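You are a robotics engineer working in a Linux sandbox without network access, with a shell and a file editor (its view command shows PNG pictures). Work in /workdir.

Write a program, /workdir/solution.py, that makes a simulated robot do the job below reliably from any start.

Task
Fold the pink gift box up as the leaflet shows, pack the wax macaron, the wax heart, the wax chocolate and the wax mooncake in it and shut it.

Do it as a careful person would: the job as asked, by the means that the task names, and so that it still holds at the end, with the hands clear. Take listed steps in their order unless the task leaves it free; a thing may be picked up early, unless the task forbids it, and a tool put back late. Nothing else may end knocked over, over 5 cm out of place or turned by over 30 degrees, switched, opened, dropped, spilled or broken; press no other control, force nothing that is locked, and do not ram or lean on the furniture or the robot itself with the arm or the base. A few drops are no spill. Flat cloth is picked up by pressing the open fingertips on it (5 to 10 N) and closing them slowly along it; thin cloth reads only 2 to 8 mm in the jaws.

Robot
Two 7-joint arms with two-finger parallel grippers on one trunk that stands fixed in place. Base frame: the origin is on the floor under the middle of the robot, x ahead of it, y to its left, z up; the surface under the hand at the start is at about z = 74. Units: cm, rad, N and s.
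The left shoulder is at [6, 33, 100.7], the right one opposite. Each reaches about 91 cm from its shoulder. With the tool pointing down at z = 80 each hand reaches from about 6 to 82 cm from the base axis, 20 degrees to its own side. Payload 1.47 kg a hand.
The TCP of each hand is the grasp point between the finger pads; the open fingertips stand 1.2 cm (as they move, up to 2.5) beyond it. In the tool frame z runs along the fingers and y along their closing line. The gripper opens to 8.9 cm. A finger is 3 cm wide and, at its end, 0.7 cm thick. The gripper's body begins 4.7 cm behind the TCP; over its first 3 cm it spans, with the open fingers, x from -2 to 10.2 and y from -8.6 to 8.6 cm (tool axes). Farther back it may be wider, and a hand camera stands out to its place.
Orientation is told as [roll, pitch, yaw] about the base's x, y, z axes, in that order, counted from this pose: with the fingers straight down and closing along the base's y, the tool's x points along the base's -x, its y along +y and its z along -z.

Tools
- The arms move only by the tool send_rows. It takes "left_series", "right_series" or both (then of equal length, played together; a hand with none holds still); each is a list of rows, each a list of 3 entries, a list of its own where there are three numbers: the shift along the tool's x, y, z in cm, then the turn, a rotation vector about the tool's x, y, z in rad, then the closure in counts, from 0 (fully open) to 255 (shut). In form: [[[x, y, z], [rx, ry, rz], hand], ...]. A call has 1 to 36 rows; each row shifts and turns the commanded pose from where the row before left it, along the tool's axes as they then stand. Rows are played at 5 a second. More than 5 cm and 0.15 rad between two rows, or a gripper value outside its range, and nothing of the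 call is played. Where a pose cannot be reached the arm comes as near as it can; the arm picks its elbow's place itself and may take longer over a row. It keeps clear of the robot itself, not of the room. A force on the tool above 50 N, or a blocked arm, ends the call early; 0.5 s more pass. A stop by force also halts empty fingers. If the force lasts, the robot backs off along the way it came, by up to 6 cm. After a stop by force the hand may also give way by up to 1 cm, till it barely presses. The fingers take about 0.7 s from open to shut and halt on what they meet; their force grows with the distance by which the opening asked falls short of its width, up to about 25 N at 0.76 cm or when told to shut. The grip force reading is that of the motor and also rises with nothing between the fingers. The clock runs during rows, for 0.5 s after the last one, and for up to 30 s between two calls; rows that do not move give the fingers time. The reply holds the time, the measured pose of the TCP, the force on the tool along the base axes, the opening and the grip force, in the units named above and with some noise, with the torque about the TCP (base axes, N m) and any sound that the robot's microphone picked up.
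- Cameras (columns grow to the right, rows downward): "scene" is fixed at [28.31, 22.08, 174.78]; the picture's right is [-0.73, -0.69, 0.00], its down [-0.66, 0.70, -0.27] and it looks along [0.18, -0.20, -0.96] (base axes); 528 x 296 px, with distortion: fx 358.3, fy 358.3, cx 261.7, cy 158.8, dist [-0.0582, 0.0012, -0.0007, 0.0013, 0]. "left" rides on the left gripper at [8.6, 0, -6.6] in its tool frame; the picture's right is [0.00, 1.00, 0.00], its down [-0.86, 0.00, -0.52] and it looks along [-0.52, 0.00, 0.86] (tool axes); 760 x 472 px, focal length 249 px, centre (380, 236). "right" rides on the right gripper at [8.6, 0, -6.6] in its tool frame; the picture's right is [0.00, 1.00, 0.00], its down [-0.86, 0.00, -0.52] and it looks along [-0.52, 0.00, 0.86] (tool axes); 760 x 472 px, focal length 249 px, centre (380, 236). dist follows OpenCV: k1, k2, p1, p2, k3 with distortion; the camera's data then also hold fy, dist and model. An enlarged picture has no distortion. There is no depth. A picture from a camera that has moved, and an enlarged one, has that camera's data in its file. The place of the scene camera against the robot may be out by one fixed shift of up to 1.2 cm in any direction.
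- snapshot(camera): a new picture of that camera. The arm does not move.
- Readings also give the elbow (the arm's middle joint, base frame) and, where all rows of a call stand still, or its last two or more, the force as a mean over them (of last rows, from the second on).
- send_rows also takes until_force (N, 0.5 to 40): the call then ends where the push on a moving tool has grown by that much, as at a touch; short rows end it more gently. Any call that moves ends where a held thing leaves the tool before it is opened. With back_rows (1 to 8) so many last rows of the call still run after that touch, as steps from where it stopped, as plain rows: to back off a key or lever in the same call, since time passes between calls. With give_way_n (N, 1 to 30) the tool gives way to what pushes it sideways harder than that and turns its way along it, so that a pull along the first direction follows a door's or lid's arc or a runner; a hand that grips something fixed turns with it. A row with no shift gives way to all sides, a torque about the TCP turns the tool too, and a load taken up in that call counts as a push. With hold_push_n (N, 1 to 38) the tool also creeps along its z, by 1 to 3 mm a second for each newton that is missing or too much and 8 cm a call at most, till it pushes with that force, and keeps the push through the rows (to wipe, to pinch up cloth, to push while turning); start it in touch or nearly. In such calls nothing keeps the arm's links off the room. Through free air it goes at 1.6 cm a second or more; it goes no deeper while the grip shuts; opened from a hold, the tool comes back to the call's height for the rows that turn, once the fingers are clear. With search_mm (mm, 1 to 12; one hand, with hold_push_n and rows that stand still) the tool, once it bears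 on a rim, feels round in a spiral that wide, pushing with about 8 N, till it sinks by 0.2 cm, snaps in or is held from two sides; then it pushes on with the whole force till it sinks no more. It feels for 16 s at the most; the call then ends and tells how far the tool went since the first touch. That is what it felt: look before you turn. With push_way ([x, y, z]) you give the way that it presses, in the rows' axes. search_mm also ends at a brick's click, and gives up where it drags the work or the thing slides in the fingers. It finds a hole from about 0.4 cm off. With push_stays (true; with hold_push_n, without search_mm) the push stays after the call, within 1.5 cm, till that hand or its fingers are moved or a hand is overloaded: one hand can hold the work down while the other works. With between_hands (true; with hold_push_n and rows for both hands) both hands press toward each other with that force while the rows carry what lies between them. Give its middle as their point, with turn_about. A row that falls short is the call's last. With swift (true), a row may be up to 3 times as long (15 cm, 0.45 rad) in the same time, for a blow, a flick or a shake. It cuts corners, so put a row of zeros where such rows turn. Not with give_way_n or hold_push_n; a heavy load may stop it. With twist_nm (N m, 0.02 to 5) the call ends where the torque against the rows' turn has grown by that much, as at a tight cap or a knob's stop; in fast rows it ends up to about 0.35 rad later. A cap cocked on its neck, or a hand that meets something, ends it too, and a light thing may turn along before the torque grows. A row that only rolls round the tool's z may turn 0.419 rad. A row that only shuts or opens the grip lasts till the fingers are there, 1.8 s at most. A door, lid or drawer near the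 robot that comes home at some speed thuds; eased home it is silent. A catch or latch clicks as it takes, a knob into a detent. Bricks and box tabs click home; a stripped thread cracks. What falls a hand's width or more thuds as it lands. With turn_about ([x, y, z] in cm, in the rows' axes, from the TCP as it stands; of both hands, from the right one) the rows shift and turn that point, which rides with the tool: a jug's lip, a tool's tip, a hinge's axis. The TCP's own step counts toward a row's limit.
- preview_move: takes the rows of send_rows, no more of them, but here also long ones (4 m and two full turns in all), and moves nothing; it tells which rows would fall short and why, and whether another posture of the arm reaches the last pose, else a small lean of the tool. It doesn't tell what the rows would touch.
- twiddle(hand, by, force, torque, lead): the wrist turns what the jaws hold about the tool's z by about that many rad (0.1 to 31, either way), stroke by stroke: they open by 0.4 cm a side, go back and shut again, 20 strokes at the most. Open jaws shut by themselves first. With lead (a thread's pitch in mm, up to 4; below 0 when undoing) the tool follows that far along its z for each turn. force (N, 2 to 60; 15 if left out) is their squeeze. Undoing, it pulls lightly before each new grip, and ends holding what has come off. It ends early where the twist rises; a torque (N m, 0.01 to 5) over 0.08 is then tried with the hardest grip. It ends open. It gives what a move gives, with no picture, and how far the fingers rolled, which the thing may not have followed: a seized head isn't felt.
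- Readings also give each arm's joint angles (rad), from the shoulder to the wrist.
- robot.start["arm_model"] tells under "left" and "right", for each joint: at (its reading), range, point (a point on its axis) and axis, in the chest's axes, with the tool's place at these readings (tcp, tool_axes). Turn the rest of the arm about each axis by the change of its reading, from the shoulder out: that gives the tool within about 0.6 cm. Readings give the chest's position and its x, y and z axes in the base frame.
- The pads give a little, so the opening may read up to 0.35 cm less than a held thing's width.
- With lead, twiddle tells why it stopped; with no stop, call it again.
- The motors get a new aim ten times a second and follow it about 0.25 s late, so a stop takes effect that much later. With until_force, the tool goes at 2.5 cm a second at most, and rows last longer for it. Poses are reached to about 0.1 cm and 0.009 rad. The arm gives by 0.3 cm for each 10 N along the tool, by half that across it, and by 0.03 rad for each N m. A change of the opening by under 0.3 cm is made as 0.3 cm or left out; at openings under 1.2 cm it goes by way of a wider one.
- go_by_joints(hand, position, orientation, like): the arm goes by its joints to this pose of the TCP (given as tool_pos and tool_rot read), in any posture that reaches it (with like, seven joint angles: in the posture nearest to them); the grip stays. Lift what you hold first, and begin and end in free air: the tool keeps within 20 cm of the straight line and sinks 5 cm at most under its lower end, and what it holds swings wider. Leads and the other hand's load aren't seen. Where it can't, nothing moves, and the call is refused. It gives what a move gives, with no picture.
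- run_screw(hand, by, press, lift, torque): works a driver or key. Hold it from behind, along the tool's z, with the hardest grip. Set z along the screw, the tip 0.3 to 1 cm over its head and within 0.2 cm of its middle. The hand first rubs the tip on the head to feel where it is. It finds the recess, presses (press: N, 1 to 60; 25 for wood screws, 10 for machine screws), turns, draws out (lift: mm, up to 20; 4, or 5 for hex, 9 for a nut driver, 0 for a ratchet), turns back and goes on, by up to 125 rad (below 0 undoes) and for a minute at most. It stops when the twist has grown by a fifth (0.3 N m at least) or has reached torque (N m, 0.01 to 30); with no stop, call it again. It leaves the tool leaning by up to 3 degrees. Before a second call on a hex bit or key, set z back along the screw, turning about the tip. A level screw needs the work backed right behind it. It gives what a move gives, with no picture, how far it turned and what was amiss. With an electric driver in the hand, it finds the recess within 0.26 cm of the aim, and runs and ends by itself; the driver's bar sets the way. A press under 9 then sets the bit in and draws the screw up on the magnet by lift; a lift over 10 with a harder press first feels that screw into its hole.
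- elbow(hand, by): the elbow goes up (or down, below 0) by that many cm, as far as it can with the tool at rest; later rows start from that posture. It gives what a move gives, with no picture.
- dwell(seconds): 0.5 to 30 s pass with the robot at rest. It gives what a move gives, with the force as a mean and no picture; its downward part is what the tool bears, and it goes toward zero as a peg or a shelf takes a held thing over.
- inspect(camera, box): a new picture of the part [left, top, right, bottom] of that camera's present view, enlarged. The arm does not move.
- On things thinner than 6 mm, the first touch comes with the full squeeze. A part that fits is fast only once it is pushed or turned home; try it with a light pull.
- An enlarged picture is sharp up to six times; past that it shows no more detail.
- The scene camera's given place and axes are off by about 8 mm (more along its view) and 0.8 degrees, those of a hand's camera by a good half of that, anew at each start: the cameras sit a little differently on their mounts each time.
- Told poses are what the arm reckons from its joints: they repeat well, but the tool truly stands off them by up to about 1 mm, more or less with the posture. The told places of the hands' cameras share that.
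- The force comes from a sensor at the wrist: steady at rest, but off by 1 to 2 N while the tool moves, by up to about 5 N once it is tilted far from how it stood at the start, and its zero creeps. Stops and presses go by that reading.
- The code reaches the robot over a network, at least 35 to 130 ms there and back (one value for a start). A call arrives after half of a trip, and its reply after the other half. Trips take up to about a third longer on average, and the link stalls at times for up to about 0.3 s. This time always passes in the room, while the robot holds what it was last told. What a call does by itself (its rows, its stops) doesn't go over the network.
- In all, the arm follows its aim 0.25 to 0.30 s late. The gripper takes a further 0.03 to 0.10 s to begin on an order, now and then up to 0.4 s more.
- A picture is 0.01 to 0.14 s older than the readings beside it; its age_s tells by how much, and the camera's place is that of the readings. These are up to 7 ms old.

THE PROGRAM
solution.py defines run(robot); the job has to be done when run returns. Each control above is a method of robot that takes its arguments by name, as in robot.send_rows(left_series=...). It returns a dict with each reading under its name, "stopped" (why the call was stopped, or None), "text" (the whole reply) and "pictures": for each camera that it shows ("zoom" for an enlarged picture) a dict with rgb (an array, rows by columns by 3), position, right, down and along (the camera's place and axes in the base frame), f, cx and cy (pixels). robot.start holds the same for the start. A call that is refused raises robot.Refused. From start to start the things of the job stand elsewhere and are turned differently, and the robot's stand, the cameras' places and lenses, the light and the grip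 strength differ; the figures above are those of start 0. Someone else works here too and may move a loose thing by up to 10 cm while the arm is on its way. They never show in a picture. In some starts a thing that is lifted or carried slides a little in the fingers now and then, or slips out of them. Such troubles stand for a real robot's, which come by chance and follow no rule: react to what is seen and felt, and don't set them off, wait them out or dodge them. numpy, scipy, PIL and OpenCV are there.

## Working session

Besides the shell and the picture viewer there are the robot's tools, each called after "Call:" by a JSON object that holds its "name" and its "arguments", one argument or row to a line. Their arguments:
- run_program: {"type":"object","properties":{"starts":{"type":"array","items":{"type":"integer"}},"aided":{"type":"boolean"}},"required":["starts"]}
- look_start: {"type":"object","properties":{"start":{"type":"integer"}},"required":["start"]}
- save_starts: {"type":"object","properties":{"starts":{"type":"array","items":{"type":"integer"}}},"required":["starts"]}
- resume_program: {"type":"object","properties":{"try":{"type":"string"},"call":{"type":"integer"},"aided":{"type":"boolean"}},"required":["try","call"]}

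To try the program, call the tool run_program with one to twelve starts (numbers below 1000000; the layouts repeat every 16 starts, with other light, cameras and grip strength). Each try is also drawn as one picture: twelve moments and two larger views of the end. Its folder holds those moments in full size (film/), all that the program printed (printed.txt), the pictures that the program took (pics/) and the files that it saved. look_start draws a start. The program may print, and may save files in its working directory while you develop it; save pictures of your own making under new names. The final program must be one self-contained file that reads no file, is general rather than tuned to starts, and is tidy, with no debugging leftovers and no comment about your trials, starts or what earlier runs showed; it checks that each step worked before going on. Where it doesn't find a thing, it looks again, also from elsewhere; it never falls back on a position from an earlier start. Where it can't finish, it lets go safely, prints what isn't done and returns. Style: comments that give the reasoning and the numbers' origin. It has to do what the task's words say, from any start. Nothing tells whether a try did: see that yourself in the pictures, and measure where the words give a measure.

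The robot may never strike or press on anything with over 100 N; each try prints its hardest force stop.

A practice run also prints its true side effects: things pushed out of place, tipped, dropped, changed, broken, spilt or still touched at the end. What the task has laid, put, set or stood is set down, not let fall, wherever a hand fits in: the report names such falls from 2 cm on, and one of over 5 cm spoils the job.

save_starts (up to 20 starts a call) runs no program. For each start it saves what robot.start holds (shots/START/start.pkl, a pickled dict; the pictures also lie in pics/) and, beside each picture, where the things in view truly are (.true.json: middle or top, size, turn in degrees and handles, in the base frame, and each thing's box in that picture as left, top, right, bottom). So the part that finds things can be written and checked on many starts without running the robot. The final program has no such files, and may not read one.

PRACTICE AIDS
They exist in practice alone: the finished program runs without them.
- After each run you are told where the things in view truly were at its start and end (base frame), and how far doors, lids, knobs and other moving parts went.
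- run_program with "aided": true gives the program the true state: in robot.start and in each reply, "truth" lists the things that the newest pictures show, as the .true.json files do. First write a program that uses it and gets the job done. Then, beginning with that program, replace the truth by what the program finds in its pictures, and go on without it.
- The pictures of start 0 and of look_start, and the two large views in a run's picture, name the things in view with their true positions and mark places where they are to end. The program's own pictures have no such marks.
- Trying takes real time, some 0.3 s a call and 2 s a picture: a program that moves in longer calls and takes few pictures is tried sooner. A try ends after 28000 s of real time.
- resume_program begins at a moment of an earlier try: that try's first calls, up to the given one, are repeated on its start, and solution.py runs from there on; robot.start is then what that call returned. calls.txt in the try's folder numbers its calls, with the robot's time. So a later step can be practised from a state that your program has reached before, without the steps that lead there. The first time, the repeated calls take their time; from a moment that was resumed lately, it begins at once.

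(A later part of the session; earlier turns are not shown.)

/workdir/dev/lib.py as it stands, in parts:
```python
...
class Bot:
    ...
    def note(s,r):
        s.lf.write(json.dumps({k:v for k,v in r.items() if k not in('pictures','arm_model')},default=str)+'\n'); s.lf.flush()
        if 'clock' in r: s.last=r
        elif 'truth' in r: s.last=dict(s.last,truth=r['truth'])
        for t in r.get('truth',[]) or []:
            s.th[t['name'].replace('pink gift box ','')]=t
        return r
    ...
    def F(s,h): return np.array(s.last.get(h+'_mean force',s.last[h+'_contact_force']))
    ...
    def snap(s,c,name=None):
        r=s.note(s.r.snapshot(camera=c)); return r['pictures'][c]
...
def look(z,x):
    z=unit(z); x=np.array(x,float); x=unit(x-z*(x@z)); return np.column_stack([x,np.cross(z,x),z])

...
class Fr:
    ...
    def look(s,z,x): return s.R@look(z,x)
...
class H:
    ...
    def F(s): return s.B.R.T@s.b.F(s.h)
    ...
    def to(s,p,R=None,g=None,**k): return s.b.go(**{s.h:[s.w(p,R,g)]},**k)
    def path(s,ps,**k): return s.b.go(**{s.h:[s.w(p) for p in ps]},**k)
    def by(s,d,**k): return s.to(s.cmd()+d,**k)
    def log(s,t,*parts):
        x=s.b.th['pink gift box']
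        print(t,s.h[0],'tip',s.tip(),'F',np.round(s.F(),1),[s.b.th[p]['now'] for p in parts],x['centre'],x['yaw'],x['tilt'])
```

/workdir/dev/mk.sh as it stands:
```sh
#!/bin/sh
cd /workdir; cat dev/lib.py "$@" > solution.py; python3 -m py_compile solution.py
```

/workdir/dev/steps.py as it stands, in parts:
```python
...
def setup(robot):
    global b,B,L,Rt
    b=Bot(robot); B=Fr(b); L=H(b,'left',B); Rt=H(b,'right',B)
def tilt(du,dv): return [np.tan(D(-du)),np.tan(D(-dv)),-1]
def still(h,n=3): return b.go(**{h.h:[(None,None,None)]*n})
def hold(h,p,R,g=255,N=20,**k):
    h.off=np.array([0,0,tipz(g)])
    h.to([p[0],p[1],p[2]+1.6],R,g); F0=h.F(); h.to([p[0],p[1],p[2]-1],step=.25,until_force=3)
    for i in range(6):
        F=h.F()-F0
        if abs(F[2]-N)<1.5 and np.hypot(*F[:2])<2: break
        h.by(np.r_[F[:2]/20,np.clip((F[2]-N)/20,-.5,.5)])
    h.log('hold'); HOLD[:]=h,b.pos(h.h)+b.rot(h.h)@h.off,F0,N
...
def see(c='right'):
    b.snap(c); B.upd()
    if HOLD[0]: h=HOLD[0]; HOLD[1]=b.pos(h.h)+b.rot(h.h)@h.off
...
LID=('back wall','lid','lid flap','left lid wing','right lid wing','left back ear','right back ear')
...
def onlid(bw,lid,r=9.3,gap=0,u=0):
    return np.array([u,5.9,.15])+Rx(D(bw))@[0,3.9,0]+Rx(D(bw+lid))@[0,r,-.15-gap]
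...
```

```bash
cd /workdir; cat dev/steps.py; cat dev/e07.py dev/e10.py dev/e11.py
```

```text
Z=np.array([0,0,1.])
def setup(robot):
    global b,B,L,Rt
    b=Bot(robot); B=Fr(b); L=H(b,'left',B); Rt=H(b,'right',B)
def tilt(du,dv): return [np.tan(D(-du)),np.tan(D(-dv)),-1]
def still(h,n=3): return b.go(**{h.h:[(None,None,None)]*n})
def hold(h,p,R,g=255,N=20,**k):
    h.off=np.array([0,0,tipz(g)])
    h.to([p[0],p[1],p[2]+1.6],R,g); F0=h.F(); h.to([p[0],p[1],p[2]-1],step=.25,until_force=3)
    for i in range(6):
        F=h.F()-F0
        if abs(F[2]-N)<1.5 and np.hypot(*F[:2])<2: break
        h.by(np.r_[F[:2]/20,np.clip((F[2]-N)/20,-.5,.5)])
    h.log('hold'); HOLD[:]=h,b.pos(h.h)+b.rot(h.h)@h.off,F0,N
def both(h,ps,side=np.zeros(3),**k):
    """move h; the holder is trimmed to its push and to a side force"""
    o,_,F0,N=HOLD; F=o.F()-F0; d=np.r_[(F-side)[:2]/25,np.clip((F[2]-N)/25,-.3,.3)]
    b.go(**{h.h:ps,o.h:[o.w(o.cmd()+d)]},**k); track()
def wid(g): return 8.89*(1-g/255)
def gof(w): return 255*(1-w/8.89)
def finger(h,R,n,g):
    """drive the hand by the pad corner of the finger on the side n"""
    h.off=np.array([0,np.sign((B.R.T@R[:,1])@n)*wid(g)/2,tipz(g)])
HOLD=[None,None,np.zeros(3),20]
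def track():
    h=HOLD[0]; p=b.pos(h.h)+b.rot(h.h)@h.off; B.o=B.o+np.r_[(p-HOLD[1])[:2],0]; HOLD[1]=p
def see(c='right'):
    b.snap(c); B.upd()
    if HOLD[0]: h=HOLD[0]; HOLD[1]=b.pos(h.h)+b.rot(h.h)@h.off
def poke(h,o,n,x,length,name,N=10,top=40,more=()):
    o=np.array([o[0],o[1],0.]); n=np.array([n[0],n[1],0.])
    R=B.look(tilt(*5*n[:2]),x); finger(h,R,n,128)
    P=lambda r,a,dz=0.: o+n*(r*np.cos(D(a)))+Z*(r*np.sin(D(a))+dz)
    h.to(P(length+.6,0,2.5),R,128); F0=h.F(); h.to(P(length+.6,0,-.15),step=.5)
    h.to(P(length-.5,0,-.15),step=.25); ready=False; best=0
    for i in range(45):
        F=h.F()-F0; t=h.tip()-o; a=np.arctan2(t@Z,t@n); er=n*np.cos(a)+Z*np.sin(a); et=Z*np.cos(a)-n*np.sin(a)
        if ready and F@er<1.5: print('slipped'); break
        best=np.degrees(a)
        if best>top: break
        miss=N*(1 if best<25 else .85)-F@er
        if ready: step=min(.5+.5*(length>10 and best>4),length*(.07 if best<20 else .1))*(miss<2)
        else:
            step=.05*np.clip(F[2]-2,-2,4); ready=miss<1.2 and F[2]<4
        both(h,[h.w(h.cmd()+et*step-er*np.clip(miss/13,-.2,.4))],-n*max(0,min(N,F@n+3)-4))
    h.log('poke %d n%d %.1f %s'%(best,i,F@er,HOLD[0].F()),name,*more)
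    R=B.look(tilt(*12*n[:2]),x)
    both(h,[h.w(P(length+.1,best*.9,.1)),h.w(P(length+.7,best*.7,.3)),h.w(P(length+.7,0,1),R),h.w(P(length+.4,0,.2),R)],step=.7); h.log('free',name,*more)
    touched=False
    for i in range(30):
        F=h.F()-F0; t=h.tip()-o; f=F@n
        if t@Z>min(length*.55-1.1,6) or (touched and f<.7): break
        touched|=f>2
        if not touched and t@n<length*.7: break
        k=min(length/4,2.2)
        h.by(Z*(.28*k if touched else 0)-n*(np.clip((.65*N-f)/15+.12*k*touched,0,.5*k))); track()
    h.log('drag',name,*more)
    return P
def fold_flat(h,o,n,x,length,name,last=168,N=10):
    P=poke(h,o,n,x,length,name,N); n=np.array([n[0],n[1],0.]); Q=lambda r,a,dz=0.: P(r,a,dz)+n*.55
    h.path([P(length,75,-.8),P(length,90,-.8),P(length,60,-.8),P(length+.3,35,-.3),P(length+.3,20,3)],step=.8); track(); h.log('free',name)
    h.off=np.array([0,0,2.43]); h.to(Q(length+.3,20,3),B.look(tilt(0,0),x),255); h.to(Q(length+.2,20,0))
    h.path([Q(length,a,-.7) for a in range(36,91,6)]+[Q(length-.7,a,.15+.15*abs(np.cos(D(a)))) for a in np.linspace(100,last,4)]); h.log('over',name)
    return Q
def side(s,wait=15):
    nm='left side' if s<0 else 'right side'
    see()
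    P=fold_flat(Rt,[s*7.65,1],[s,0],[0,1,0],3.95,nm,last=135)
    ears=(nm,nm.split()[0]+' front ear',nm.split()[0]+' back ear')
    for a in (142,149,156):
        Rt.to(P(3.25,a,.28)); Rt.log(a,*ears)
    b.note(b.r.dwell(seconds=wait))
    Rt.path([P(3.2,a,.2) for a in (140,125,110,95,85)]+[P(3.6,75,-.3),P(4.6,60,-.3),P(4.6,60,3)]); Rt.log('rest',*ears)
def ear(h,s,e,last=155,wait=0,z=.65):
    nm=('left' if s<0 else 'right')+(' back' if e>0 else ' front')+' ear'; sd=nm.split()[0]+' side'
    def P(a,r=3.6,z=z,gap=0):
        a=D(a); d=np.array([-s*np.sin(a),e*np.cos(a)]); m=np.array([s*np.cos(a),e*np.sin(a)])
        k=max(.55*abs(m[0])+1.55*abs(m[1]),1.25*abs(m[0])+.75*abs(m[1]))
        return np.r_[np.array([s*7.65,e*5.6])+r*d+(k+.15+gap)*m,z]
    h.to(P(0,z=7,gap=1.8)); see(h.h); h.to(P(0,gap=1.8))
    h.path([P(a) for a in range(0,91,10)]+[P(a) for a in np.linspace(100,last,5)]); h.log('over',nm,sd)
    if wait: b.note(b.r.dwell(seconds=wait))
    h.path([P(a) for a in np.linspace(last,55,8)]+[P(55,gap=.5),P(55,gap=.5,z=7)]); h.log('rest',nm,sd)
def slide(x,y):
    h=Rt; R=B.look(tilt(0,0),[1,0,0]); h.off=np.array([0,0,tipz(0)])
    b.joints('right',B(0,0,12),R); h.to([0,0,1.5],R,0); h.to([0,0,-.5],step=.25,until_force=3); h.by([0,0,-.4])
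    p=b.p['right'].copy(); p[:2]=x,y; b.mv('right',p,R0,step=1); h.by([0,0,8]); see(); h.log('slid'); h.off=np.array([0,0,2.43])
def sides():
    Rh=B.look(tilt(0,-33),[0,-1,0]); Rr=B.look(tilt(0,0),[0,1,0])
    b.joints('right',B(-8,9,20),Rr); b.joints('left',B(2,-5,14),Rh)
    b.go(left=[(None,None,255)],right=[(None,None,255)])
    hold(L,[0,-1,1.1],Rh,press=1.4)
    for s in(-1,1):
        Rt.to([s*13,3,10])
        side(s)
        ear(Rt,s,1)
        Rt.to([0,12,12])
    L.by([0,0,3]); L.to([0,-14,12],B.look(tilt(0,0),[0,-1,0]))
    hold(Rt,[0,2.5,1.1],B.look(tilt(0,36),[0,1,0]),press=1.3)
    for s in(-1,1):
        ear(L,s,-1)
        L.to([0,-14,12])
    b.snap('left'); b.ang(); b.snap('right'); b.ang()
FW=('front wall','wall top','inner wall','left front ear','left side','right front ear','right side')
def front_up():
    h=L; x=[-1,0,0]; h.to([0,-14,10],B.look(tilt(0,0),x)); see('left')
    P=poke(h,[0,-5.9],[0,-1],x,8.3,'front wall',N=6.5,top=41,more=FW[1:3]); track()
    for aa in ((38,42,46,50),(54,58,62,66),(70,74,78,82,86,90)):
        h.path([P(8.3,a,-1.)+[0,.25*min(1,(90-a)/30),0] for a in aa]); h.log(aa[-1],*FW)
def inner(th,r=3.0):
    a=D(th); k=min(1,th/90); b2=D(90*k)
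    return np.array([0,-5.9+.7*np.sin(b2),4.05+.7*np.cos(b2)])+r*np.array([0,np.sin(a),np.cos(a)])+.15*np.array([0,-np.cos(a),np.sin(a)])
def nudge(h,s,wait=3):
    nm='left side' if s<0 else 'right side'
    h.to([s*11,-2,8]); h.to([s*10.5,-2,3]); 
    for u in (8.3,8.05): h.to([s*u,-2,3],step=.5); h.log('nudge',nm)
    b.note(b.r.dwell(seconds=wait)); h.to([s*10.5,-2,3],step=.5); h.to([s*10.5,-2,8]); h.log('rest',nm)
def roll():
    h=L; n=np.array([0,1.,0]); Rf=lambda f:B.look(tilt(0,-f),[-1,0,0]); go=lambda ws,**k:b.go(left=ws,**k)
    t=h.cmd(); finger(h,Rf(15),-n,gof(2.8)); h.to(t,g=gof(2.8))
    for ths in((10,20,30),(40,50,60)):
        go([h.w(inner(th,2.9)) for th in ths]); h.log(ths[-1],*FW)
    go([h.w(inner(th,2.9)) for th in (45,30,15)]+[h.w([0,-8,7.3]),h.w([0,-13.5,7.3+3])]); h.log('back',*FW)
    w=5.0; finger(h,Rf(48),n,gof(w)); h.to([0,-11,8.5],Rf(48),gof(w)); h.to([0,-10,6.6]); h.to([0,-6,6.8],step=1)
    h.log('open',*FW); b.snap('left')
    for th in(30,45,60,75,90,105,120,135,150,165,180,184):
        c=inner(th,3.0-.3*max(0,th-120)/60); d=c-[0,-6.1,min(2.2,c[2])]; f=np.degrees(np.arctan2(d[2],d[1])); ww=np.linalg.norm(d)
        if th<=60: f=48; ww=w
        finger(h,Rf(f),n,gof(ww)); h.to(c,Rf(f),g=gof(ww)); h.log('%d w%.1f %.2f %.1f'%(th,ww,b.last['left_width'],b.last['left_finger_force']),*FW)
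        if th in(60,120): b.snap('left')
    b.snap('left')
def fold_short(h,o,n,x,length,name,last=168,N=12,lean=(0,0),wait=15,shift=0):
    P0=poke(h,o,n,x,length,name,N,top=45); n=np.array([n[0],n[1],0.]); P=P0
    h.path([P(length,a,-.9)-n*.2 for a in (40,50,60,70,80,90)]); h.log('pad',name)
    h.path([P(length,70,-.9),P(length+.3,45,-.7),P(length+.6,35,-.3),P(length+.6,35,2)],step=.8); track(); h.log('free',name)
    P=lambda r,a,dz=0.:P0(r,a,dz)+[0,shift,0]; Q=lambda r,a,dz=0.: P(r,a,dz)+n*.55
    h.off=np.array([0,0,2.43]); h.to(Q(length+.6,35,2),B.look(tilt(*lean),x),255); h.to(Q(length+.6,35,-1.0))
    h.path([Q(length,a,-.7) for a in range(45,91,9)]+[P(length-.7,a,.15+.15*abs(np.cos(D(a))))+n*.55*np.sin(D(a)) for a in np.linspace(100,last,6)]); h.log('over',name)
    b.note(b.r.dwell(seconds=wait)); h.log('held',name)
    h.path([P(length-.7,a,.3)+n*.6 for a in np.linspace(last,70,7)]+[P(length+1,55),P(length+1,55,4)]); h.log('rest',name)
def wings(last=168):
    Rh=B.look(tilt(0,-28),[0,-1,0]); Rr=B.look(tilt(0,0),[0,1,0])
    Rt.by([-6,0,4]); b.joints('right',B(-5,22,18),Rr); L.to([0,8,12],B.look(tilt(0,0),[-1,0,0])); L.to([0,13.5,8],Rh,255)
    hold(L,[0,14.8,1.1],Rh)
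    for s in(-1,1):
        Rt.to([s*12,19,9],Rr); see()
        fold_short(Rt,[s*7.25,15.6],[s,0],[0,1,0],3.12,('left' if s<0 else 'right')+' lid wing',last=last,lean=(0,8),shift=1.2)
        Rt.to([s*9,22,9])
def flap(last=168):
    Rt.to([0,27,9],B.look(tilt(0,0),[-1,0,0])); see()
    fold_short(Rt,[0,20.65],[0,1],[-1,0,0],3.15,'lid flap',last=last,N=13,lean=(0,22))
    b.snap('right'); b.ang()
LID=('back wall','lid','lid flap','left lid wing','right lid wing','left back ear','right back ear')
def back_up():
    Rh=B.look(tilt(0,-33),[0,-1,0])
    L.by([0,0,1]); L.to([0,12,9]); L.to([-3,-2,8],Rh); hold(L,[-3,-.5,1.1],Rh,N=18)
    h=Rt; h.off=np.array([0,0,2.43]); h.to([7,22,12],B.look(tilt(0,0),[0,1,0])); see()
    def G(bw,lid,up=0):
        R=Rx(D(bw+lid)); Q=Ry(D(-8))@Rx(D(-28))
        p=np.array([7.25,5.9,.15])+Rx(D(bw))@[0,3.9,0]+R@(np.array([-.15,5.5,1.25])+Q@[0,0,up])
        return h.w(p,B.R@R@Q@look([0,0,-1],[0,1,0]))
    b.go(right=[G(0,0,5)[:2]+(gof(2.5),),G(0,0)]); b.go(right=[(None,None,255)]*2); h.log('grip %.2f'%b.last['right_width'],*LID)
    for a in(15,30,45,60): b.go(right=[G(x,-x*.15) for x in(a-10,a-5,a)]); h.log(a,*LID)
    b.go(right=[G(x,-x*.1) for x in(52,44,36,28)]); h.log(28,*LID); b.go(right=[(None,None,gof(2.5))]*2+[G(28,-3,5)]); b.snap('scene'); h.log('free',*LID)
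def onlid(bw,lid,r=9.3,gap=0,u=0):
    return np.array([u,5.9,.15])+Rx(D(bw))@[0,3.9,0]+Rx(D(bw+lid))@[0,r,-.15-gap]
def shut():
    Rh=B.look(tilt(0,-28),[0,-1,0]); h=Rt
    h.to([4,22,16]); h.to([0,25,14],B.look(tilt(0,25),[-1,0,0]),255); h.off=np.array([0,0,2.43])
    L.by([0,0,1]); L.to([-1,-2,8]); L.to([2,-5,8],Rh); see('left'); hold(L,[2,-4.0,5.0],Rh,N=20); see('scene')
    h.to([-2,22,5]); h.to([-2,21,4]); 
    def go(ps,tag): h.path([onlid(*p,gap=.5,u=-2) for p in ps]); b.snap('scene'); h.log(tag,*LID)
    h.path([[-2,19.5,5.5],[-2,17.8,7.7]]); h.log('a',*LID)
    for a in(50,70,90): go([(x,0) for x in(a-10,a-5,a)],a)
    go([(90,10)],'10'); go([(90,18)],'18')
    b.note(b.r.dwell(seconds=15)); h.log('held',*LID)
    for a in(35,50): go([(90,x) for x in(a-10,a-5,a)],a)
    L.by([0,-.5,1]); L.to([2,-12,10])
    for a in(60,66,72,78,84,90): h.to(onlid(90,a,gap=.25,u=-2)); b.snap('left'); h.log(a,*LID)
    for i in range(4): h.by([0,0,-.25]); h.log('press',*LID)
    b.snap('left'); h.by([0,0,5]); b.snap('left'); h.log('free',*LID); b.snap('scene'); h.log('free',*LID)
def run(robot):
    setup(robot); slide(53,-4); sides(); front_up(); roll()
def run(robot):
    setup(robot); h=L; see('left'); h.off=np.array([0,0,2.43])
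    lg=lambda t:h.log(t,*FW)
    Rt.to([8,14,14])
    h.to([0,-5.3,6.5],B.look(tilt(0,0),[-1,0,0]),255); still(h)
    h.to([0,-5.3,4],step=.25,until_force=3); lg('touch')
    for i in range(10):
        r=h.by([0,0,-.25]); lg(i)
        if h.F()[2]>36: break
    print(r['text'])
    h.by([0,0,4]);lg('up')
    b.snap('left')
    b.note(b.r.dwell(seconds=20)); lg('later')
def run(robot):
    setup(robot); see('right'); back_up(); shut()
```

```bash
cd /workdir; ls view pics start0/pics; ls runs/040_start2 runs/040_start2/pics; tail -50 runs/040_start2/calls.txt; cat runs/040_start2/printed.txt
```

```text
pics:

start0/pics:
000_left.json
000_left.png
000_right.json
000_right.png
000_scene.json
000_scene.png

view:
a.png
all_left.png
all_right.png
all_scene.png
b.png
maps.png
runs/040_start2:
calls.txt
film
film.png
log.jsonl
pics
printed.txt
solution.py

runs/040_start2/pics:
373_right.json
373_right.png
374_right.json
374_right.png
386_right.json
386_right.png
395_scene.json
395_scene.png
401_left.json
401_left.png
409_scene.json
409_scene.png
414_scene.json
414_scene.png
416_scene.json
416_scene.png
418_scene.json
418_scene.png
420_scene.json
420_scene.png
422_scene.json
422_scene.png
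425_scene.json
425_scene.png
427_scene.json
427_scene.png
431_left.json
431_left.png
433_left.json
433_left.png
435_left.json
435_left.png
437_left.json
437_left.png
439_left.json
439_left.png
441_left.json
441_left.png
446_left.json
446_left.png
448_left.json
448_left.png
449_scene.json
449_scene.png
351 499.5 s send_rows
352 499.6 s snapshot
353 500.5 s send_rows
354 502.8 s send_rows
355 503.5 s send_rows
356 504.3 s send_rows
357 505.1 s send_rows
358 505.8 s send_rows
359 506.6 s send_rows
360 506.6 s snapshot
361 508.0 s send_rows
362 508.7 s send_rows
363 509.7 s send_rows
364 510.8 s send_rows
365 510.9 s snapshot
366 512.0 s send_rows
367 512.1 s snapshot
368 513.3 s send_rows
369 513.3 s snapshot
370 514.1 s send_rows
371 514.1 s snapshot
372 514.9 s send_rows
373 514.9 s snapshot
374 530.5 s dwell
375 531.6 s send_rows
376 531.7 s snapshot
377 532.8 s send_rows
378 532.9 s snapshot
379 533.6 s send_rows
380 535.1 s send_rows
381 536.6 s send_rows
382 536.7 s snapshot
383 537.5 s send_rows
384 537.5 s snapshot
385 538.3 s send_rows
386 538.3 s snapshot
387 539.1 s send_rows
388 539.1 s snapshot
389 539.9 s send_rows
390 539.9 s snapshot
391 540.7 s send_rows
392 540.8 s snapshot
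393 541.5 s send_rows
394 542.3 s send_rows
395 543.0 s send_rows
396 543.8 s send_rows
397 543.8 s snapshot
398 544.8 s send_rows
399 544.8 s snapshot
400 544.9 s snapshot
hold l tip [-2.34 -0.39  1.13] F [-0.7 -0.4 17.2] [] [52.4, -4.4, 74.1] 180.0 0
grip 0.27 r tip [ 7.1  15.31  1.35] F [0.2 0.1 0. ] [0.1, -0.0, 103.5, 100.4, 97.9, 80.4, 78.9] [52.4, -4.4, 74.1] 180.0 0
15 r tip [ 7.16 14.83  3.41] F [ 0.8 -1.2 -3.6] [12.5, 0.8, 103.5, 100.4, 98.0, 80.4, 78.9] [52.3, -4.4, 74.1] 180.0 0
30 r tip [ 7.16 13.87  5.4 ] F [ 1.2  2.3 -4.4] [25.2, 0.4, 103.5, 100.4, 98.0, 80.4, 79.3] [52.3, -4.4, 74.2] 180.0 0
45 r tip [ 7.09 12.36  7.15] F [ 2.5  2.9 -3.3] [41.4, -2.5, 103.5, 100.4, 98.2, 83.8, 83.8] [52.4, -4.4, 74.1] 180.0 0
60 r tip [ 7.16 10.51  8.48] F [ 2.1  2.9 -3.3] [55.9, -4.1, 103.5, 100.4, 97.9, 85.9, 85.9] [52.4, -4.4, 74.1] 180.0 0
28 r tip [ 7.02 13.75  5.42] F [0.8 1.8 0.5] [27.8, -2.4, 103.5, 100.4, 97.7, 80.8, 80.5] [52.4, -4.3, 74.1] 180.0 0
free r tip [ 6.4  14.03 10.35] F [0.4 0.2 0. ] [21.3, -1.5, 103.5, 100.4, 97.8, 80.8, 79.3] [52.4, -4.3, 74.1] 180.0 0
hold l tip [ 1.91 -3.88  4.92] F [ 1.3 -1.8 20.9] [] [52.2, -4.2, 74.1] 180.0 0
a r tip [-2.24 18.17  7.78] F [0.1 4.9 2.3] [20.8, 12.7, 110.6, 100.4, 97.8, 80.7, 79.8] [52.2, -4.1, 74.1] -180.0 0
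50 r tip [-2.35 15.33 10.21] F [0.1 5.7 6. ] [20.8, 31.7, 103.9, 100.4, 97.7, 80.7, 80.6] [52.2, -4.1, 74.1] -179.0 0
70 r tip [-2.13 11.09 12.41] F [-0.9  1.6  1.6] [20.8, 36.3, 103.8, 100.4, 97.7, 80.7, 84.5] [52.2, -4.1, 74.1] -179.0 0
90 r tip [-2.05  6.54 13.31] F [ 0.2  1.2 -0.3] [20.8, 36.6, 103.8, 100.4, 97.7, 80.7, 86.9] [52.3, -4.1, 74.1] -179.0 0
10 r tip [-2.1   4.95 13.3 ] F [-0.2  0.9 -0.2] [20.8, 35.8, 103.7, 100.4, 97.7, 80.7, 87.6] [52.3, -4.1, 74.1] -179.0 0
18 r tip [-2.08  3.65 13.05] F [0.7 1.  0.3] [76.3, 35.1, 103.7, 100.4, 97.7, 80.7, 88.2] [52.3, -4.1, 74.1] -179.0 0
held r tip [-2.11  3.64 13.05] F [0.1 0.9 0.4] [76.9, 34.4, 103.7, 100.4, 97.7, 80.7, 88.3] [52.3, -4.1, 74.1] -179.0 0
35 r tip [-2.12  1.06 12.  ] F [0.4 1.  0.3] [90.1, 33.2, 103.7, 100.4, 97.7, 80.7, 89.5] [52.3, -4.1, 74.1] -179.0 0
50 r tip [-2.09 -0.79 10.43] F [0.7 1.5 0.9] [90.7, 46.9, 103.6, 100.4, 97.7, 90.1, 89.5] [52.3, -4.1, 74.2] -179.0 0
60 r tip [-2.14 -1.88  9.06] F [ 0.2  0.2 -0.1] [48.3, 20.9, 103.5, 100.4, 97.7, 85.2, 85.2] [49.9, 9.4, 74.1] -168.0 0
66 r tip [-2.1  -2.42  8.22] F [0.4 0.4 0.1] [48.2, 21.2, 103.5, 100.4, 97.7, 85.2, 85.2] [49.8, 9.9, 74.1] -168.0 0
72 r tip [-2.11 -2.74  7.27] F [0.2 0.1 0.3] [48.5, 21.8, 103.5, 100.4, 97.7, 85.3, 85.3] [49.7, 10.4, 74.1] -168.0 0
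78 r tip [-2.13 -3.11  6.33] F [ 0.4 -0.1  0. ] [43.9, 20.4, 103.5, 100.4, 97.7, 84.6, 84.6] [49.2, 12.0, 74.1] -167.0 0
84 r tip [-2.12 -3.29  5.42] F [0.5 0.4 0.6] [39.8, 19.6, 103.5, 100.4, 97.7, 83.9, 83.9] [48.8, 13.5, 74.3] -167.0 2
90 r tip [-2.13 -3.42  4.47] F [0.3 0.4 0.1] [39.4, 19.5, 103.5, 100.4, 97.7, 83.8, 83.9] [48.5, 14.8, 74.9] -167.0 8
press r tip [-2.14 -3.37  4.16] F [0.6 0.3 0.1] [39.3, 19.4, 103.5, 100.4, 97.7, 83.8, 83.8] [48.4, 15.0, 75.0] -167.0 8
press r tip [-2.13 -3.36  3.93] F [0.3 0.2 0.1] [39.2, 19.3, 103.5, 100.4, 97.7, 83.8, 83.8] [48.3, 15.2, 75.1] -167.0 9
press r tip [-2.15 -3.36  3.68] F [0.2 0.5 0.4] [38.9, 19.1, 103.5, 100.4, 97.7, 83.8, 83.8] [48.3, 15.4, 75.2] -166.0 10
press r tip [-2.12 -3.35  3.4 ] F [0.2 0.2 0.2] [38.6, 19.0, 103.5, 100.4, 97.7, 83.7, 83.7] [48.2, 15.6, 75.2] -166.0 11
free r tip [-2.12 -3.33  8.41] F [ 0.2  0.4 -0.4] [38.8, 19.0, 103.5, 100.4, 97.7, 83.7, 83.7] [48.1, 15.7, 75.2] -166.0 10
free r tip [-2.12 -3.33  8.41] F [ 0.2  0.4 -0.4] [38.8, 19.0, 103.5, 100.4, 97.7, 83.7, 83.7] [48.1, 15.7, 75.2] -166.0 10
```

View /workdir/start0/pics/000_scene.png

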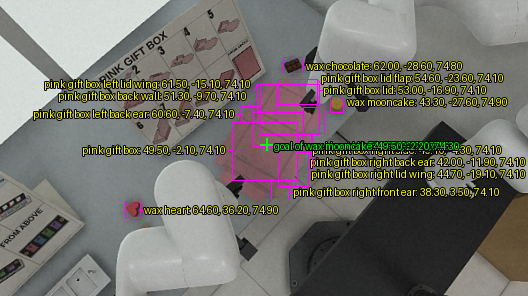

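```bash
cd /workdir; sed -n 335,352p runs/040_start2/calls.txt; cat > dev/e12.py <<'EOF'
def shut():
    Rh=B.look(tilt(0,-20),[0,-1,0]); h=Rt
    h.off=np.array([0,0,2.43]); h.to([4,22,16]); h.to([0,25,14],B.look(tilt(0,30),[-1,0,0]),255)
    L.by([0,0,1]); L.to([-1,-2,8]); L.to([2,-7,8],Rh); see('left'); hold(L,[2,-7.0,4.0],Rh,N=15); see('left')
    h.to([-2,23,6]); h.to([-2,21.5,3.5])
    def end(bw,lid): return onlid(bw,lid,r=10.85,u=-2)+np.array([0,.75-1.2*.5,-1.2*.87])
    for a in(30,40,50,60,70,80,90): h.path([end(a-5,0),end(a,0)]); b.snap('left'); h.log(a,*LID); 
    def go(ps,tag): h.path([onlid(*p,gap=.5,u=-2) for p in ps]); b.snap('left'); h.log(tag,*LID)
    go([(90,10)],'10'); go([(90,18)],'18')
    for a in(35,50): go([(90,x) for x in(a-10,a-5,a)],a)
    for a in(60,66,72,76,80,84): h.to(onlid(90,a,gap=.25,u=-2)); b.snap('left'); h.log(a,*LID); print(L.F())
    L.by([0,-.5,1]); L.to([2,-10,7]); b.snap('left'); h.log('off',*LID)
    for a in(87,90): h.to(onlid(90,a,gap=.25,u=-2)); h.log(a,*LID)
    for i in range(4): h.by([0,0,-.25]); h.log('press',*LID)
    b.snap('left'); h.by([0,0,2],step=.5); b.snap('left'); h.log('free',*LID)
def run(robot):
    setup(robot); see('left'); shut()
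EOF
dev/mk.sh dev/steps.py dev/e12.py
```

```text
335 477.0 s send_rows
336 480.3 s send_rows
337 480.3 s snapshot
338 482.1 s send_rows
339 483.2 s send_rows
340 484.6 s send_rows
341 485.8 s send_rows
342 486.9 s send_rows
343 488.1 s send_rows
344 489.4 s send_rows
345 491.7 s send_rows
346 491.8 s snapshot
347 493.1 s send_rows
348 496.5 s send_rows
349 497.2 s send_rows
350 498.6 s send_rows
351 499.5 s send_rows
352 499.6 s snapshot
```

Call:
{"name": "resume_program", "arguments": {
  "try": "040_start2",
  "call": 346,
  "aided": true
}}

```text
start 2: the program ran to its end; ended at 532 s after 62 calls; force stops 0; side effects: sweet box lid is still touched; picture: runs/041_start2/film.png
truly, at the start (base frame, cm): pink gift box middle [48.9, -6.1, 74.1], turned 177.0 degrees; wax macaron middle [53.3, 21.7, 75.0], turned -23.0 degrees; pink gift box inside top [48.9, -6.3, 74.3], turned 177.0 degrees; wax heart middle [69.8, 13.6, 74.9], turned -86.0 degrees; wax chocolate middle [51.3, -37.0, 74.8], turned 177.0 degrees; wax mooncake middle [69.6, -29.9, 74.9], turned -21.0 degrees; core pin middle [47.0, 30.5, 77.3], turned -90.0 degrees; pink gift box inner wall middle [49.5, 6.3, 74.1], turned to 0.0 degrees (shut 90.0, open 0.0); pink gift box right lid wing middle [39.5, -21.1, 74.1], turned to 0.0 degrees (shut 90.0, open 0.0); pink gift box wall top middle [49.4, 4.1, 74.1], turned to -0.0 degrees (shut 90.0, open 0.0); pink gift box right front ear middle [39.7, 2.4, 74.1], turned to -0.0 degrees (shut 90.0, open 0.0); pink gift box lid middle [48.1, -21.3, 74.1], turned to -0.0 degrees (shut 90.0, open 0.0); pink gift box front wall middle [49.3, 1.8, 74.1], turned to -0.0 degrees (shut 90.0, open 0.0); core pin middle [47.0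, 34.5, 77.3], turned -90.0 degrees; pink gift box lid flap middle [47.7, -28.2, 74.1], turned to 0.0 degrees (shut 90.0, open 0.0); pink gift box right back ear middle [38.9, -13.4, 74.1], turned to 0.0 degrees (shut 90.0, open 0.0)
truly, at the end (base frame, cm): pink gift box middle [52.3, -4.1, 74.1], turned -180.0 degrees; wax macaron middle [53.3, 21.7, 75.0], turned -23.0 degrees; wax heart middle [69.8, 13.6, 74.9], turned -86.0 degrees; wax chocolate middle [51.3, -37.0, 74.8], turned 177.0 degrees; wax mooncake middle [69.6, -29.9, 74.9], turned -21.0 degrees; pink gift box lid middle [52.3, -4.8, 78.7], turned to 85.1 degrees (shut 90.0, open 0.0); pink gift box lid flap middle [52.3, 0.4, 77.9], turned to 103.3 degrees (shut 90.0, open 0.0); pink gift box wall top middle [52.3, 1.5, 78.1], turned to 87.0 degrees (shut 90.0, open 0.0); pink gift box inner wall middle [52.3, 1.1, 76.2], turned to 92.0 degrees (shut 90.0, open 0.0); pink gift box left lid wing middle [59.2, -4.3, 77.4], turned to 100.4 degrees (shut 90.0, open 0.0); pink gift box front wall middle [52.3, 1.9, 76.1], turned to 89.2 degrees (shut 90.0, open 0.0); pink gift box left side middle [60.0, -4.1, 76.1], turned to 89.5 degrees (shut 90.0, open 0.0); pink gift box back wall middle [52.3, -10.1, 76.1], turned to 87.8 degrees (shut 90.0, open 0.0); pink gift box left back ear middle [57.8, -9.7, 76.1], turned to 89.3 degrees (shut 90.0, open 0.0); pink gift box right lid wing middle [45.3, -4.4, 77.4], turned to 97.7 degrees (shut 90.0, open 0.0); pink gift box right side middle [44.6, -4.1, 76.1], turned to 89.5 degrees (shut 90.0, open 0.0)
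truly, parts that move: pink gift box inner wall turns from 90 (shut) to 0 (open) degrees: 0 at the start, 0 to 92 on the way, 92 at the end; pink gift box right lid wing turns from 90 (shut) to 0 (open) degrees: 0 at the start, 0 to 100.8 on the way, 97.7 at the end; pink gift box wall top turns from 90 (shut) to 0 (open) degrees: -0 at the start, -0 to 87.1 on the way, 87 at the end; pink gift box right front ear turns from 90 (shut) to 0 (open) degrees: -0 at the start, -0 to -0 on the way, -0 at the end; pink gift box lid turns from 90 (shut) to 0 (open) degrees: -0 at the start, -4.1 to 93.4 on the way, 85.1 at the end; pink gift box front wall turns from 90 (shut) to 0 (open) degrees: -0 at the start, -0 to 89.5 on the way, 89.2 at the end; pink gift box lid flap turns from 90 (shut) to 0 (open) degrees: 0 at the start, 0 to 108.2 on the way, 103.3 at the end; pink gift box right back ear turns from 90 (shut) to 0 (open) degrees: 0 at the start, 0 to 85.9 on the way, 79.2 at the end
 -180.0 1
80 r tip [-2.01  8.86 13.66] F [0.5 1.1 0.1] [20.7, 10.0, 103.8, 100.4, 97.7, 80.7, 79.2] [52.2, -4.2, 74.2] -180.0 1
90 r tip [-2.06  6.3  13.94] F [ 0.4  1.  -0.1] [20.7, 9.4, 103.8, 100.4, 97.7, 80.7, 79.2] [52.2, -4.2, 74.3] -180.0 1
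10 r tip [-2.06  4.96 13.45] F [0.  0.4 1.5] [20.7, 9.3, 103.7, 100.4, 97.7, 80.7, 79.2] [52.2, -4.2, 74.1] -180.0 0
18 r tip [-2.04  3.75 13.18] F [0.7 1.2 0.8] [90.7, 14.5, 103.7, 100.4, 97.7, 80.7, 79.2] [52.2, -4.2, 74.2] -180.0 0
35 r tip [-2.1   1.15 12.16] F [0.3 1.3 0.6] [90.7, 30.4, 103.7, 100.4, 97.7, 80.7, 79.2] [52.3, -4.2, 74.3] -180.0 1
50 r tip [-2.09 -0.71 10.63] F [0.3 1.4 0.9] [90.7, 44.9, 103.6, 100.4, 97.7, 80.7, 79.2] [52.3, -4.2, 74.3] -180.0 1
60 r tip [-2.16 -1.91  9.24] F [0.2 0.9 0.6] [90.7, 56.3, 103.5, 100.4, 97.7, 80.7, 79.2] [52.3, -4.2, 74.2] -180.0 1
[ 1.2 -1.8 15. ]
66 r tip [-2.13 -2.4   8.26] F [0.  0.8 0.6] [90.7, 63.1, 103.5, 100.4, 97.7, 80.7, 79.2] [52.3, -4.2, 74.2] -180.0 0
[ 1.  -1.5 14.9]
72 r tip [-2.14 -2.75  7.42] F [0.8 0.2 1.1] [90.7, 69.2, 103.4, 100.4, 97.7, 80.7, 79.2] [52.3, -4.2, 74.1] -180.0 0
[ 0.8 -1.2 14.7]
76 r tip [-2.11 -2.93  6.84] F [-0.1  0.7  1.1] [90.7, 73.2, 103.4, 100.4, 97.7, 80.7, 79.2] [52.3, -4.2, 74.2] -180.0 0
[ 0.9 -1.3 14.7]
80 r tip [-2.17 -3.15  6.15] F [0.3 1.  0.6] [90.6, 77.9, 103.4, 100.4, 97.7, 80.7, 79.2] [52.3, -4.2, 74.2] -180.0 0
[ 0.9 -1.4 14.8]
84 r tip [-2.13 -3.24  5.58] F [0.3 0.5 0.8] [90.6, 81.7, 103.4, 100.4, 97.7, 80.7, 79.2] [52.3, -4.2, 74.1] -180.0 0
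[ 0.8 -1.3 14.5]
off r tip [-2.13 -3.29  5.51] F [0.5 0.2 1. ] [90.6, 82.2, 103.3, 100.4, 97.7, 89.9, 79.2] [52.2, -4.1, 74.1] -180.0 0
87 r tip [-2.14 -3.33  5.  ] F [-0.2 -0.3  0.9] [90.6, 85.4, 103.3, 100.4, 97.7, 90.0, 79.2] [52.2, -4.1, 74.1] -180.0 0
90 r tip [-2.15 -3.34  4.54] F [0.6 0.2 1. ] [90.5, 88.6, 103.3, 100.4, 97.7, 89.8, 79.2] [52.2, -4.2, 74.1] -180.0 0
press r tip [-2.16 -3.34  4.32] F [0.7 0.2 1.7] [90.5, 89.9, 103.3, 100.4, 97.7, 89.8, 79.2] [52.3, -4.2, 74.1] -180.0 0
press r tip [-2.14 -3.33  4.1 ] F [ 0.2 -0.2  2.1] [90.6, 91.5, 103.3, 100.4, 97.7, 89.9, 79.2] [52.3, -4.2, 74.1] -180.0 0
press r tip [-2.17 -3.32  3.83] F [ 0.6 -0.   2.3] [90.6, 93.2, 103.3, 100.4, 97.7, 90.0, 79.2] [52.3, -4.2, 74.1] -180.0 0
press r tip [-2.16 -3.32  3.76] F [2.2 1.  5.7] [90.6, 93.4, 103.3, 100.4, 97.7, 90.0, 79.2] [52.3, -4.2, 74.1] -180.0 0
free r tip [-2.22 -3.34  5.49] F [0.3 0.3 0.5] [87.8, 85.1, 103.3, 100.4, 97.7, 89.3, 79.2] [52.3, -4.1, 74.1] -180.0 0
```

```bash
cd /workdir; cat runs/041_start2/printed.txt | head -12; ls runs/041_start2/pics | grep png | tr '\n' ' '; tail -25 runs/041_start2/calls.txt
```

```text
hold l tip [ 2.48 -6.97  3.72] F [ 1.3 -1.3 15. ] [] [52.2, -4.3, 74.1] 180.0 0
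30 r tip [-2.06 19.08  6.44] F [-0.7  3.1  1.1] [20.7, 5.3, 108.1, 100.4, 97.8, 80.7, 79.2] [52.2, -4.2, 74.1] 180.0 0
40 r tip [-1.97 17.52  8.54] F [0.9 2.8 1.4] [20.7, 7.8, 108.2, 100.4, 97.8, 80.7, 79.2] [52.2, -4.2, 74.1] 180.0 0
50 r tip [-1.96 15.74 10.36] F [0.6 1.9 0.9] [20.7, 7.8, 103.8, 100.4, 97.7, 80.7, 79.2] [52.2, -4.2, 74.1] 180.0 0
60 r tip [-1.95 13.64 11.82] F [0.7 1.4 0.1] [20.7, 9.1, 103.8, 100.4, 97.7, 80.7, 79.2] [52.2, -4.2, 74.2] 180.0 0
70 r tip [-1.97 11.35 12.94] F [0.5 1.5 0.3] [20.7, 10.2, 103.8, 100.4, 97.7, 80.7, 79.2] [52.2, -4.2, 74.2] -180.0 1
80 r tip [-2.01  8.86 13.66] F [0.5 1.1 0.1] [20.7, 10.0, 103.8, 100.4, 97.7, 80.7, 79.2] [52.2, -4.2, 74.2] -180.0 1
90 r tip [-2.06  6.3  13.94] F [ 0.4  1.  -0.1] [20.7, 9.4, 103.8, 100.4, 97.7, 80.7, 79.2] [52.2, -4.2, 74.3] -180.0 1
10 r tip [-2.06  4.96 13.45] F [0.  0.4 1.5] [20.7, 9.3, 103.7, 100.4, 97.7, 80.7, 79.2] [52.2, -4.2, 74.1] -180.0 0
18 r tip [-2.04  3.75 13.18] F [0.7 1.2 0.8] [90.7, 14.5, 103.7, 100.4, 97.7, 80.7, 79.2] [52.2, -4.2, 74.2] -180.0 0
35 r tip [-2.1   1.15 12.16] F [0.3 1.3 0.6] [90.7, 30.4, 103.7, 100.4, 97.7, 80.7, 79.2] [52.3, -4.2, 74.3] -180.0 1
50 r tip [-2.09 -0.71 10.63] F [0.3 1.4 0.9] [90.7, 44.9, 103.6, 100.4, 97.7, 80.7, 79.2] [52.3, -4.2, 74.3] -180.0 1
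396_scene.png 397_left.png 403_left.png 410_left.png 414_left.png 416_left.png 418_left.png 420_left.png 422_left.png 424_left.png 426_left.png 428_left.png 430_left.png 433_left.png 435_left.png 437_left.png 439_left.png 441_left.png 443_left.png 445_left.png 447_left.png 450_left.png 457_left.png 459_left.png 384 519.7 s snapshot
385 520.5 s send_rows
386 520.5 s snapshot
387 521.3 s send_rows
388 521.3 s snapshot
389 522.1 s send_rows
390 522.1 s snapshot
391 522.9 s send_rows
392 523.0 s snapshot
393 523.7 s send_rows
394 523.8 s snapshot
395 524.5 s send_rows
396 524.6 s snapshot
397 525.4 s send_rows
398 526.3 s send_rows
399 526.4 s snapshot
400 527.1 s send_rows
401 527.9 s send_rows
402 528.6 s send_rows
403 529.4 s send_rows
404 530.1 s send_rows
405 530.9 s send_rows
406 530.9 s snapshot
407 532.3 s send_rows
408 532.3 s snapshot
```

View /workdir/runs/041_start2/film.png

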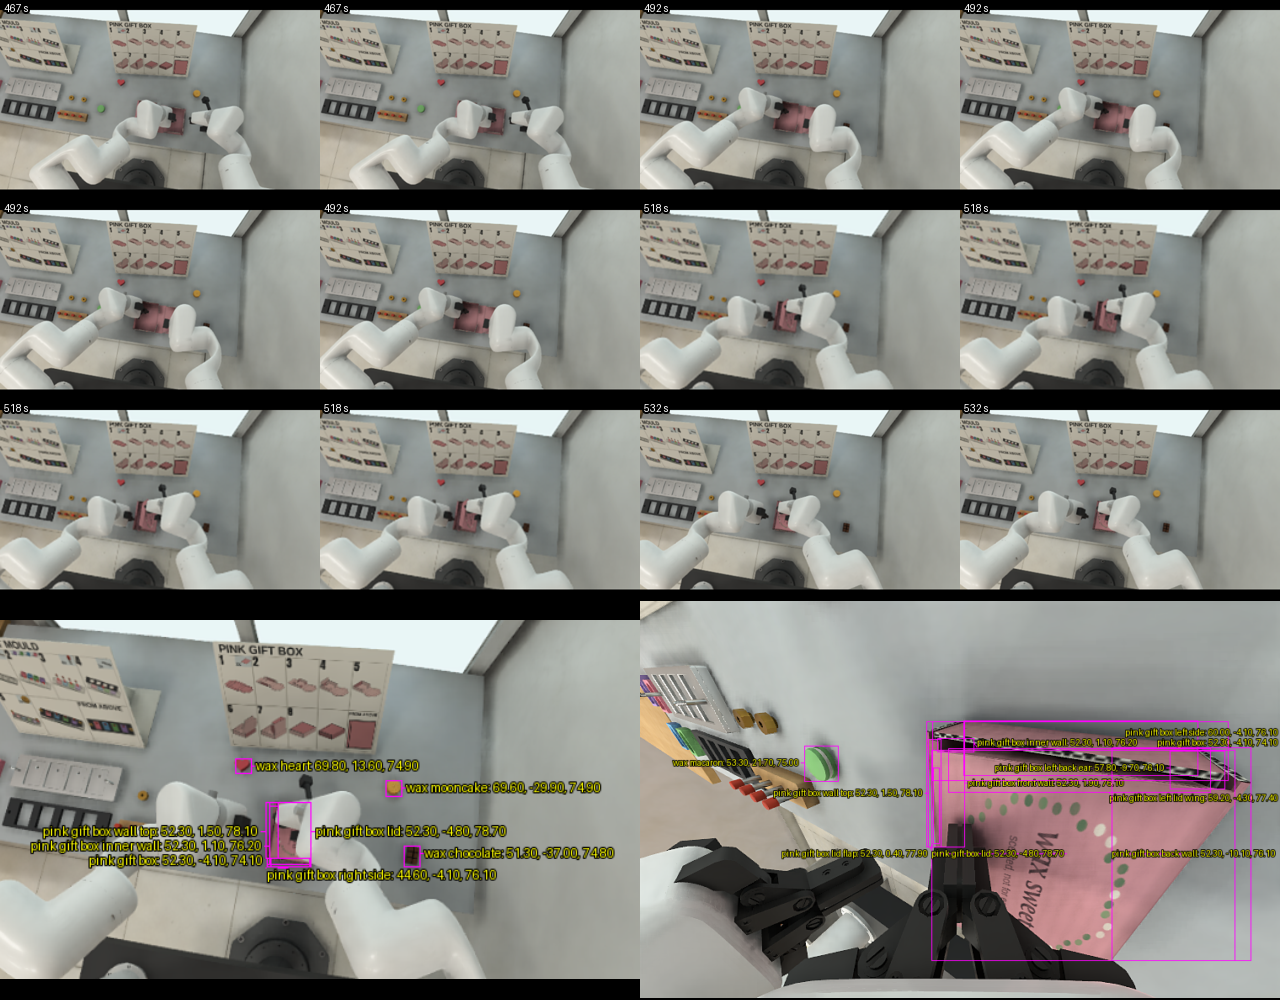

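```bash
cd /workdir; cat > dev/e13.py <<'EOF'
def run(robot):
    setup(robot); see('left'); h=Rt; h.off=np.array([0,0,2.43])
    for i in range(3): h.by([0,0,-.3]); h.log('press',*LID[:3])
    for i in range(6): b.note(b.r.dwell(seconds=30)); h.log('held',*LID[:3])
    for i in range(10): h.by([0,0,.5]); still(h); h.log('up',*LID[:3])
    b.snap('left')
EOF
dev/mk.sh dev/steps.py dev/e13.py
```

```text
(no output)
```

Call:
{"name": "resume_program", "arguments": {
  "try": "041_start2",
  "call": 406,
  "aided": true
}}

```text
start 2: the program ran to its end; ended at 736 s after 31 calls; force stops 0; side effects: sweet box lid is still touched; picture: runs/042_start2/film.png
truly, at the start (base frame, cm): pink gift box middle [48.9, -6.1, 74.1], turned 177.0 degrees; wax macaron middle [53.3, 21.7, 75.0], turned -23.0 degrees; pink gift box inside top [48.9, -6.3, 74.3], turned 177.0 degrees; wax heart middle [69.8, 13.6, 74.9], turned -86.0 degrees; wax chocolate middle [51.3, -37.0, 74.8], turned 177.0 degrees; wax mooncake middle [69.6, -29.9, 74.9], turned -21.0 degrees; core pin middle [47.0, 30.5, 77.3], turned -90.0 degrees; pink gift box inner wall middle [49.5, 6.3, 74.1], turned to 0.0 degrees (shut 90.0, open 0.0); pink gift box right lid wing middle [39.5, -21.1, 74.1], turned to 0.0 degrees (shut 90.0, open 0.0); pink gift box wall top middle [49.4, 4.1, 74.1], turned to -0.0 degrees (shut 90.0, open 0.0); pink gift box right front ear middle [39.7, 2.4, 74.1], turned to -0.0 degrees (shut 90.0, open 0.0); pink gift box lid middle [48.1, -21.3, 74.1], turned to -0.0 degrees (shut 90.0, open 0.0); pink gift box front wall middle [49.3, 1.8, 74.1], turned to -0.0 degrees (shut 90.0, open 0.0); core pin middle [47.0, 34.5, 77.3], turned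 -90.0 degrees; pink gift box lid flap middle [47.7, -28.2, 74.1], turned to 0.0 degrees (shut 90.0, open 0.0); pink gift box right back ear middle [38.9, -13.4, 74.1], turned to 0.0 degrees (shut 90.0, open 0.0)
truly, at the end (base frame, cm): pink gift box middle [52.3, -3.5, 74.1], turned -179.0 degrees; wax macaron middle [53.3, 21.7, 75.0], turned -23.0 degrees; wax heart middle [69.8, 13.6, 74.9], turned -86.0 degrees; wax chocolate middle [51.3, -37.0, 74.8], turned 177.0 degrees; wax mooncake middle [69.6, -29.9, 74.9], turned -21.0 degrees; pink gift box lid flap middle [52.3, 0.5, 80.3], turned to 103.3 degrees (shut 90.0, open 0.0); pink gift box lid middle [52.3, -4.7, 79.9], turned to 75.6 degrees (shut 90.0, open 0.0); pink gift box wall top middle [52.3, 2.1, 78.1], turned to 86.6 degrees (shut 90.0, open 0.0); pink gift box left lid wing middle [59.3, -4.0, 78.7], turned to 100.4 degrees (shut 90.0, open 0.0); pink gift box front wall middle [52.2, 2.4, 76.1], turned to 89.2 degrees (shut 90.0, open 0.0); pink gift box inner wall middle [52.3, 1.7, 76.2], turned to 92.3 degrees (shut 90.0, open 0.0); pink gift box left side middle [60.0, -3.4, 76.1], turned to 90.0 degrees (shut 90.0, open 0.0); pink gift box right lid wing middle [45.4, -4.1, 78.7], turned to 100.6 degrees (shut 90.0, open 0.0); pink gift box back wall middle [52.4, -9.6, 76.1], turned to 84.1 degrees (shut 90.0, open 0.0); pink gift box left back ear middle [57.8, -9.1, 76.1], turned to 89.1 degrees (shut 90.0, open 0.0); pink gift box right side middle [44.7, -3.6, 76.1], turned to 90.0 degrees (shut 90.0, open 0.0)
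truly, parts that move: pink gift box inner wall turns from 90 (shut) to 0 (open) degrees: 0 at the start, 0 to 92.3 on the way, 92.3 at the end; pink gift box right lid wing turns from 90 (shut) to 0 (open) degrees: 0 at the start, 0 to 100.7 on the way, 100.6 at the end; pink gift box wall top turns from 90 (shut) to 0 (open) degrees: -0 at the start, -0 to 87.1 on the way, 86.6 at the end; pink gift box right front ear turns from 90 (shut) to 0 (open) degrees: -0 at the start, -0 to 89.7 on the way, 89.5 at the end; pink gift box lid turns from 90 (shut) to 0 (open) degrees: -0 at the start, -1.3 to 96.3 on the way, 75.6 at the end; pink gift box front wall turns from 90 (shut) to 0 (open) degrees: -0 at the start, -0 to 89.5 on the way, 89.2 at the end; pink gift box lid flap turns from 90 (shut) to 0 (open) degrees: 0 at the start, 0 to 123.3 on the way, 103.3 at the end; pink gift box right back ear turns from 90 (shut) to 0 (open) degrees: 0 at the start, 0 to 79.3 on the way, 79.2 at the end
press r tip [-2.08 -3.22  3.69] F [3.9 2.  9.8] [90.7, 93.4, 103.5] [52.3, -4.1, 74.1] -180.0 0
press r tip [-2.16 -3.3   3.66] F [ 5.2  2.6 14.1] [90.7, 93.4, 103.8] [52.4, -4.1, 74.1] -180.0 0
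press r tip [-2.18 -3.31  3.63] F [ 6.2  3.7 18.2] [90.8, 93.4, 104.3] [52.4, -4.1, 74.1] -180.0 0
held r tip [-2.37 -3.37  3.58] F [ 3.6  1.9 16.3] [90.6, 94.0, 109.4] [52.5, -4.0, 74.1] -180.0 0
held r tip [-2.41 -3.4   3.5 ] F [ 1.4  0.4 14.5] [90.6, 94.5, 113.4] [52.6, -4.0, 74.1] -180.0 0
held r tip [-2.39 -3.36  3.35] F [ 0.4 -0.3 12.5] [90.6, 95.6, 119.9] [52.6, -4.0, 74.1] -180.0 0
held r tip [-2.37 -3.36  3.25] F [-0.1 -0.6 10.4] [90.6, 96.3, 123.3] [52.5, -4.1, 74.1] -180.0 0
held r tip [-2.35 -3.35  3.25] F [ 0.2 -0.4 10.2] [90.6, 96.3, 123.3] [52.5, -4.1, 74.1] -180.0 0
held r tip [-2.35 -3.35  3.25] F [ 0.3 -0.3 10.3] [90.6, 96.3, 123.3] [52.5, -4.1, 74.1] -180.0 0
up r tip [-2.21 -3.3   3.34] F [-1.1 -0.6  4. ] [90.6, 96.2, 122.6] [52.4, -4.1, 74.1] -180.0 0
up r tip [-2.07 -3.27  3.63] F [-0.2  0.5  1.3] [89.5, 95.6, 113.4] [52.3, -4.2, 74.1] -180.0 0
up r tip [-2.05 -3.28  4.1 ] F [0.1 0.1 0.5] [88.7, 93.4, 103.3] [52.3, -4.2, 74.1] -180.0 0
up r tip [-2.06 -3.27  4.62] F [0.1 0.4 0.6] [88.1, 90.7, 103.3] [52.3, -4.2, 74.1] -180.0 0
up r tip [-2.12 -3.29  5.06] F [ 0.7 -0.1  0.7] [86.4, 89.4, 103.3] [52.3, -4.1, 74.1] -180.0 0
up r tip [-2.11 -3.27  5.56] F [0.1 0.2 0.3] [86.0, 86.5, 103.3] [52.3, -4.1, 74.1] -180.0 0
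up r tip [-2.11 -3.25  6.12] F [0.2 0.3 0.3] [85.6, 83.4, 103.3] [52.3, -4.0, 74.1] -180.0 0
up r tip [-2.08 -3.29  6.58] F [ 0.1 -0.   0.4] [85.6, 81.0, 103.3] [52.3, -3.8, 74.1] -179.0 0
up r tip [-2.08 -3.24  7.11] F [0.1 0.2 0.4] [85.6, 78.0, 103.3] [52.3, -3.7, 74.1] -179.0 0
up r tip [-2.07 -3.26  7.56] F [0.2 0.1 0. ] [85.6, 75.6, 103.3] [52.3, -3.5, 74.1] -179.0 0
```

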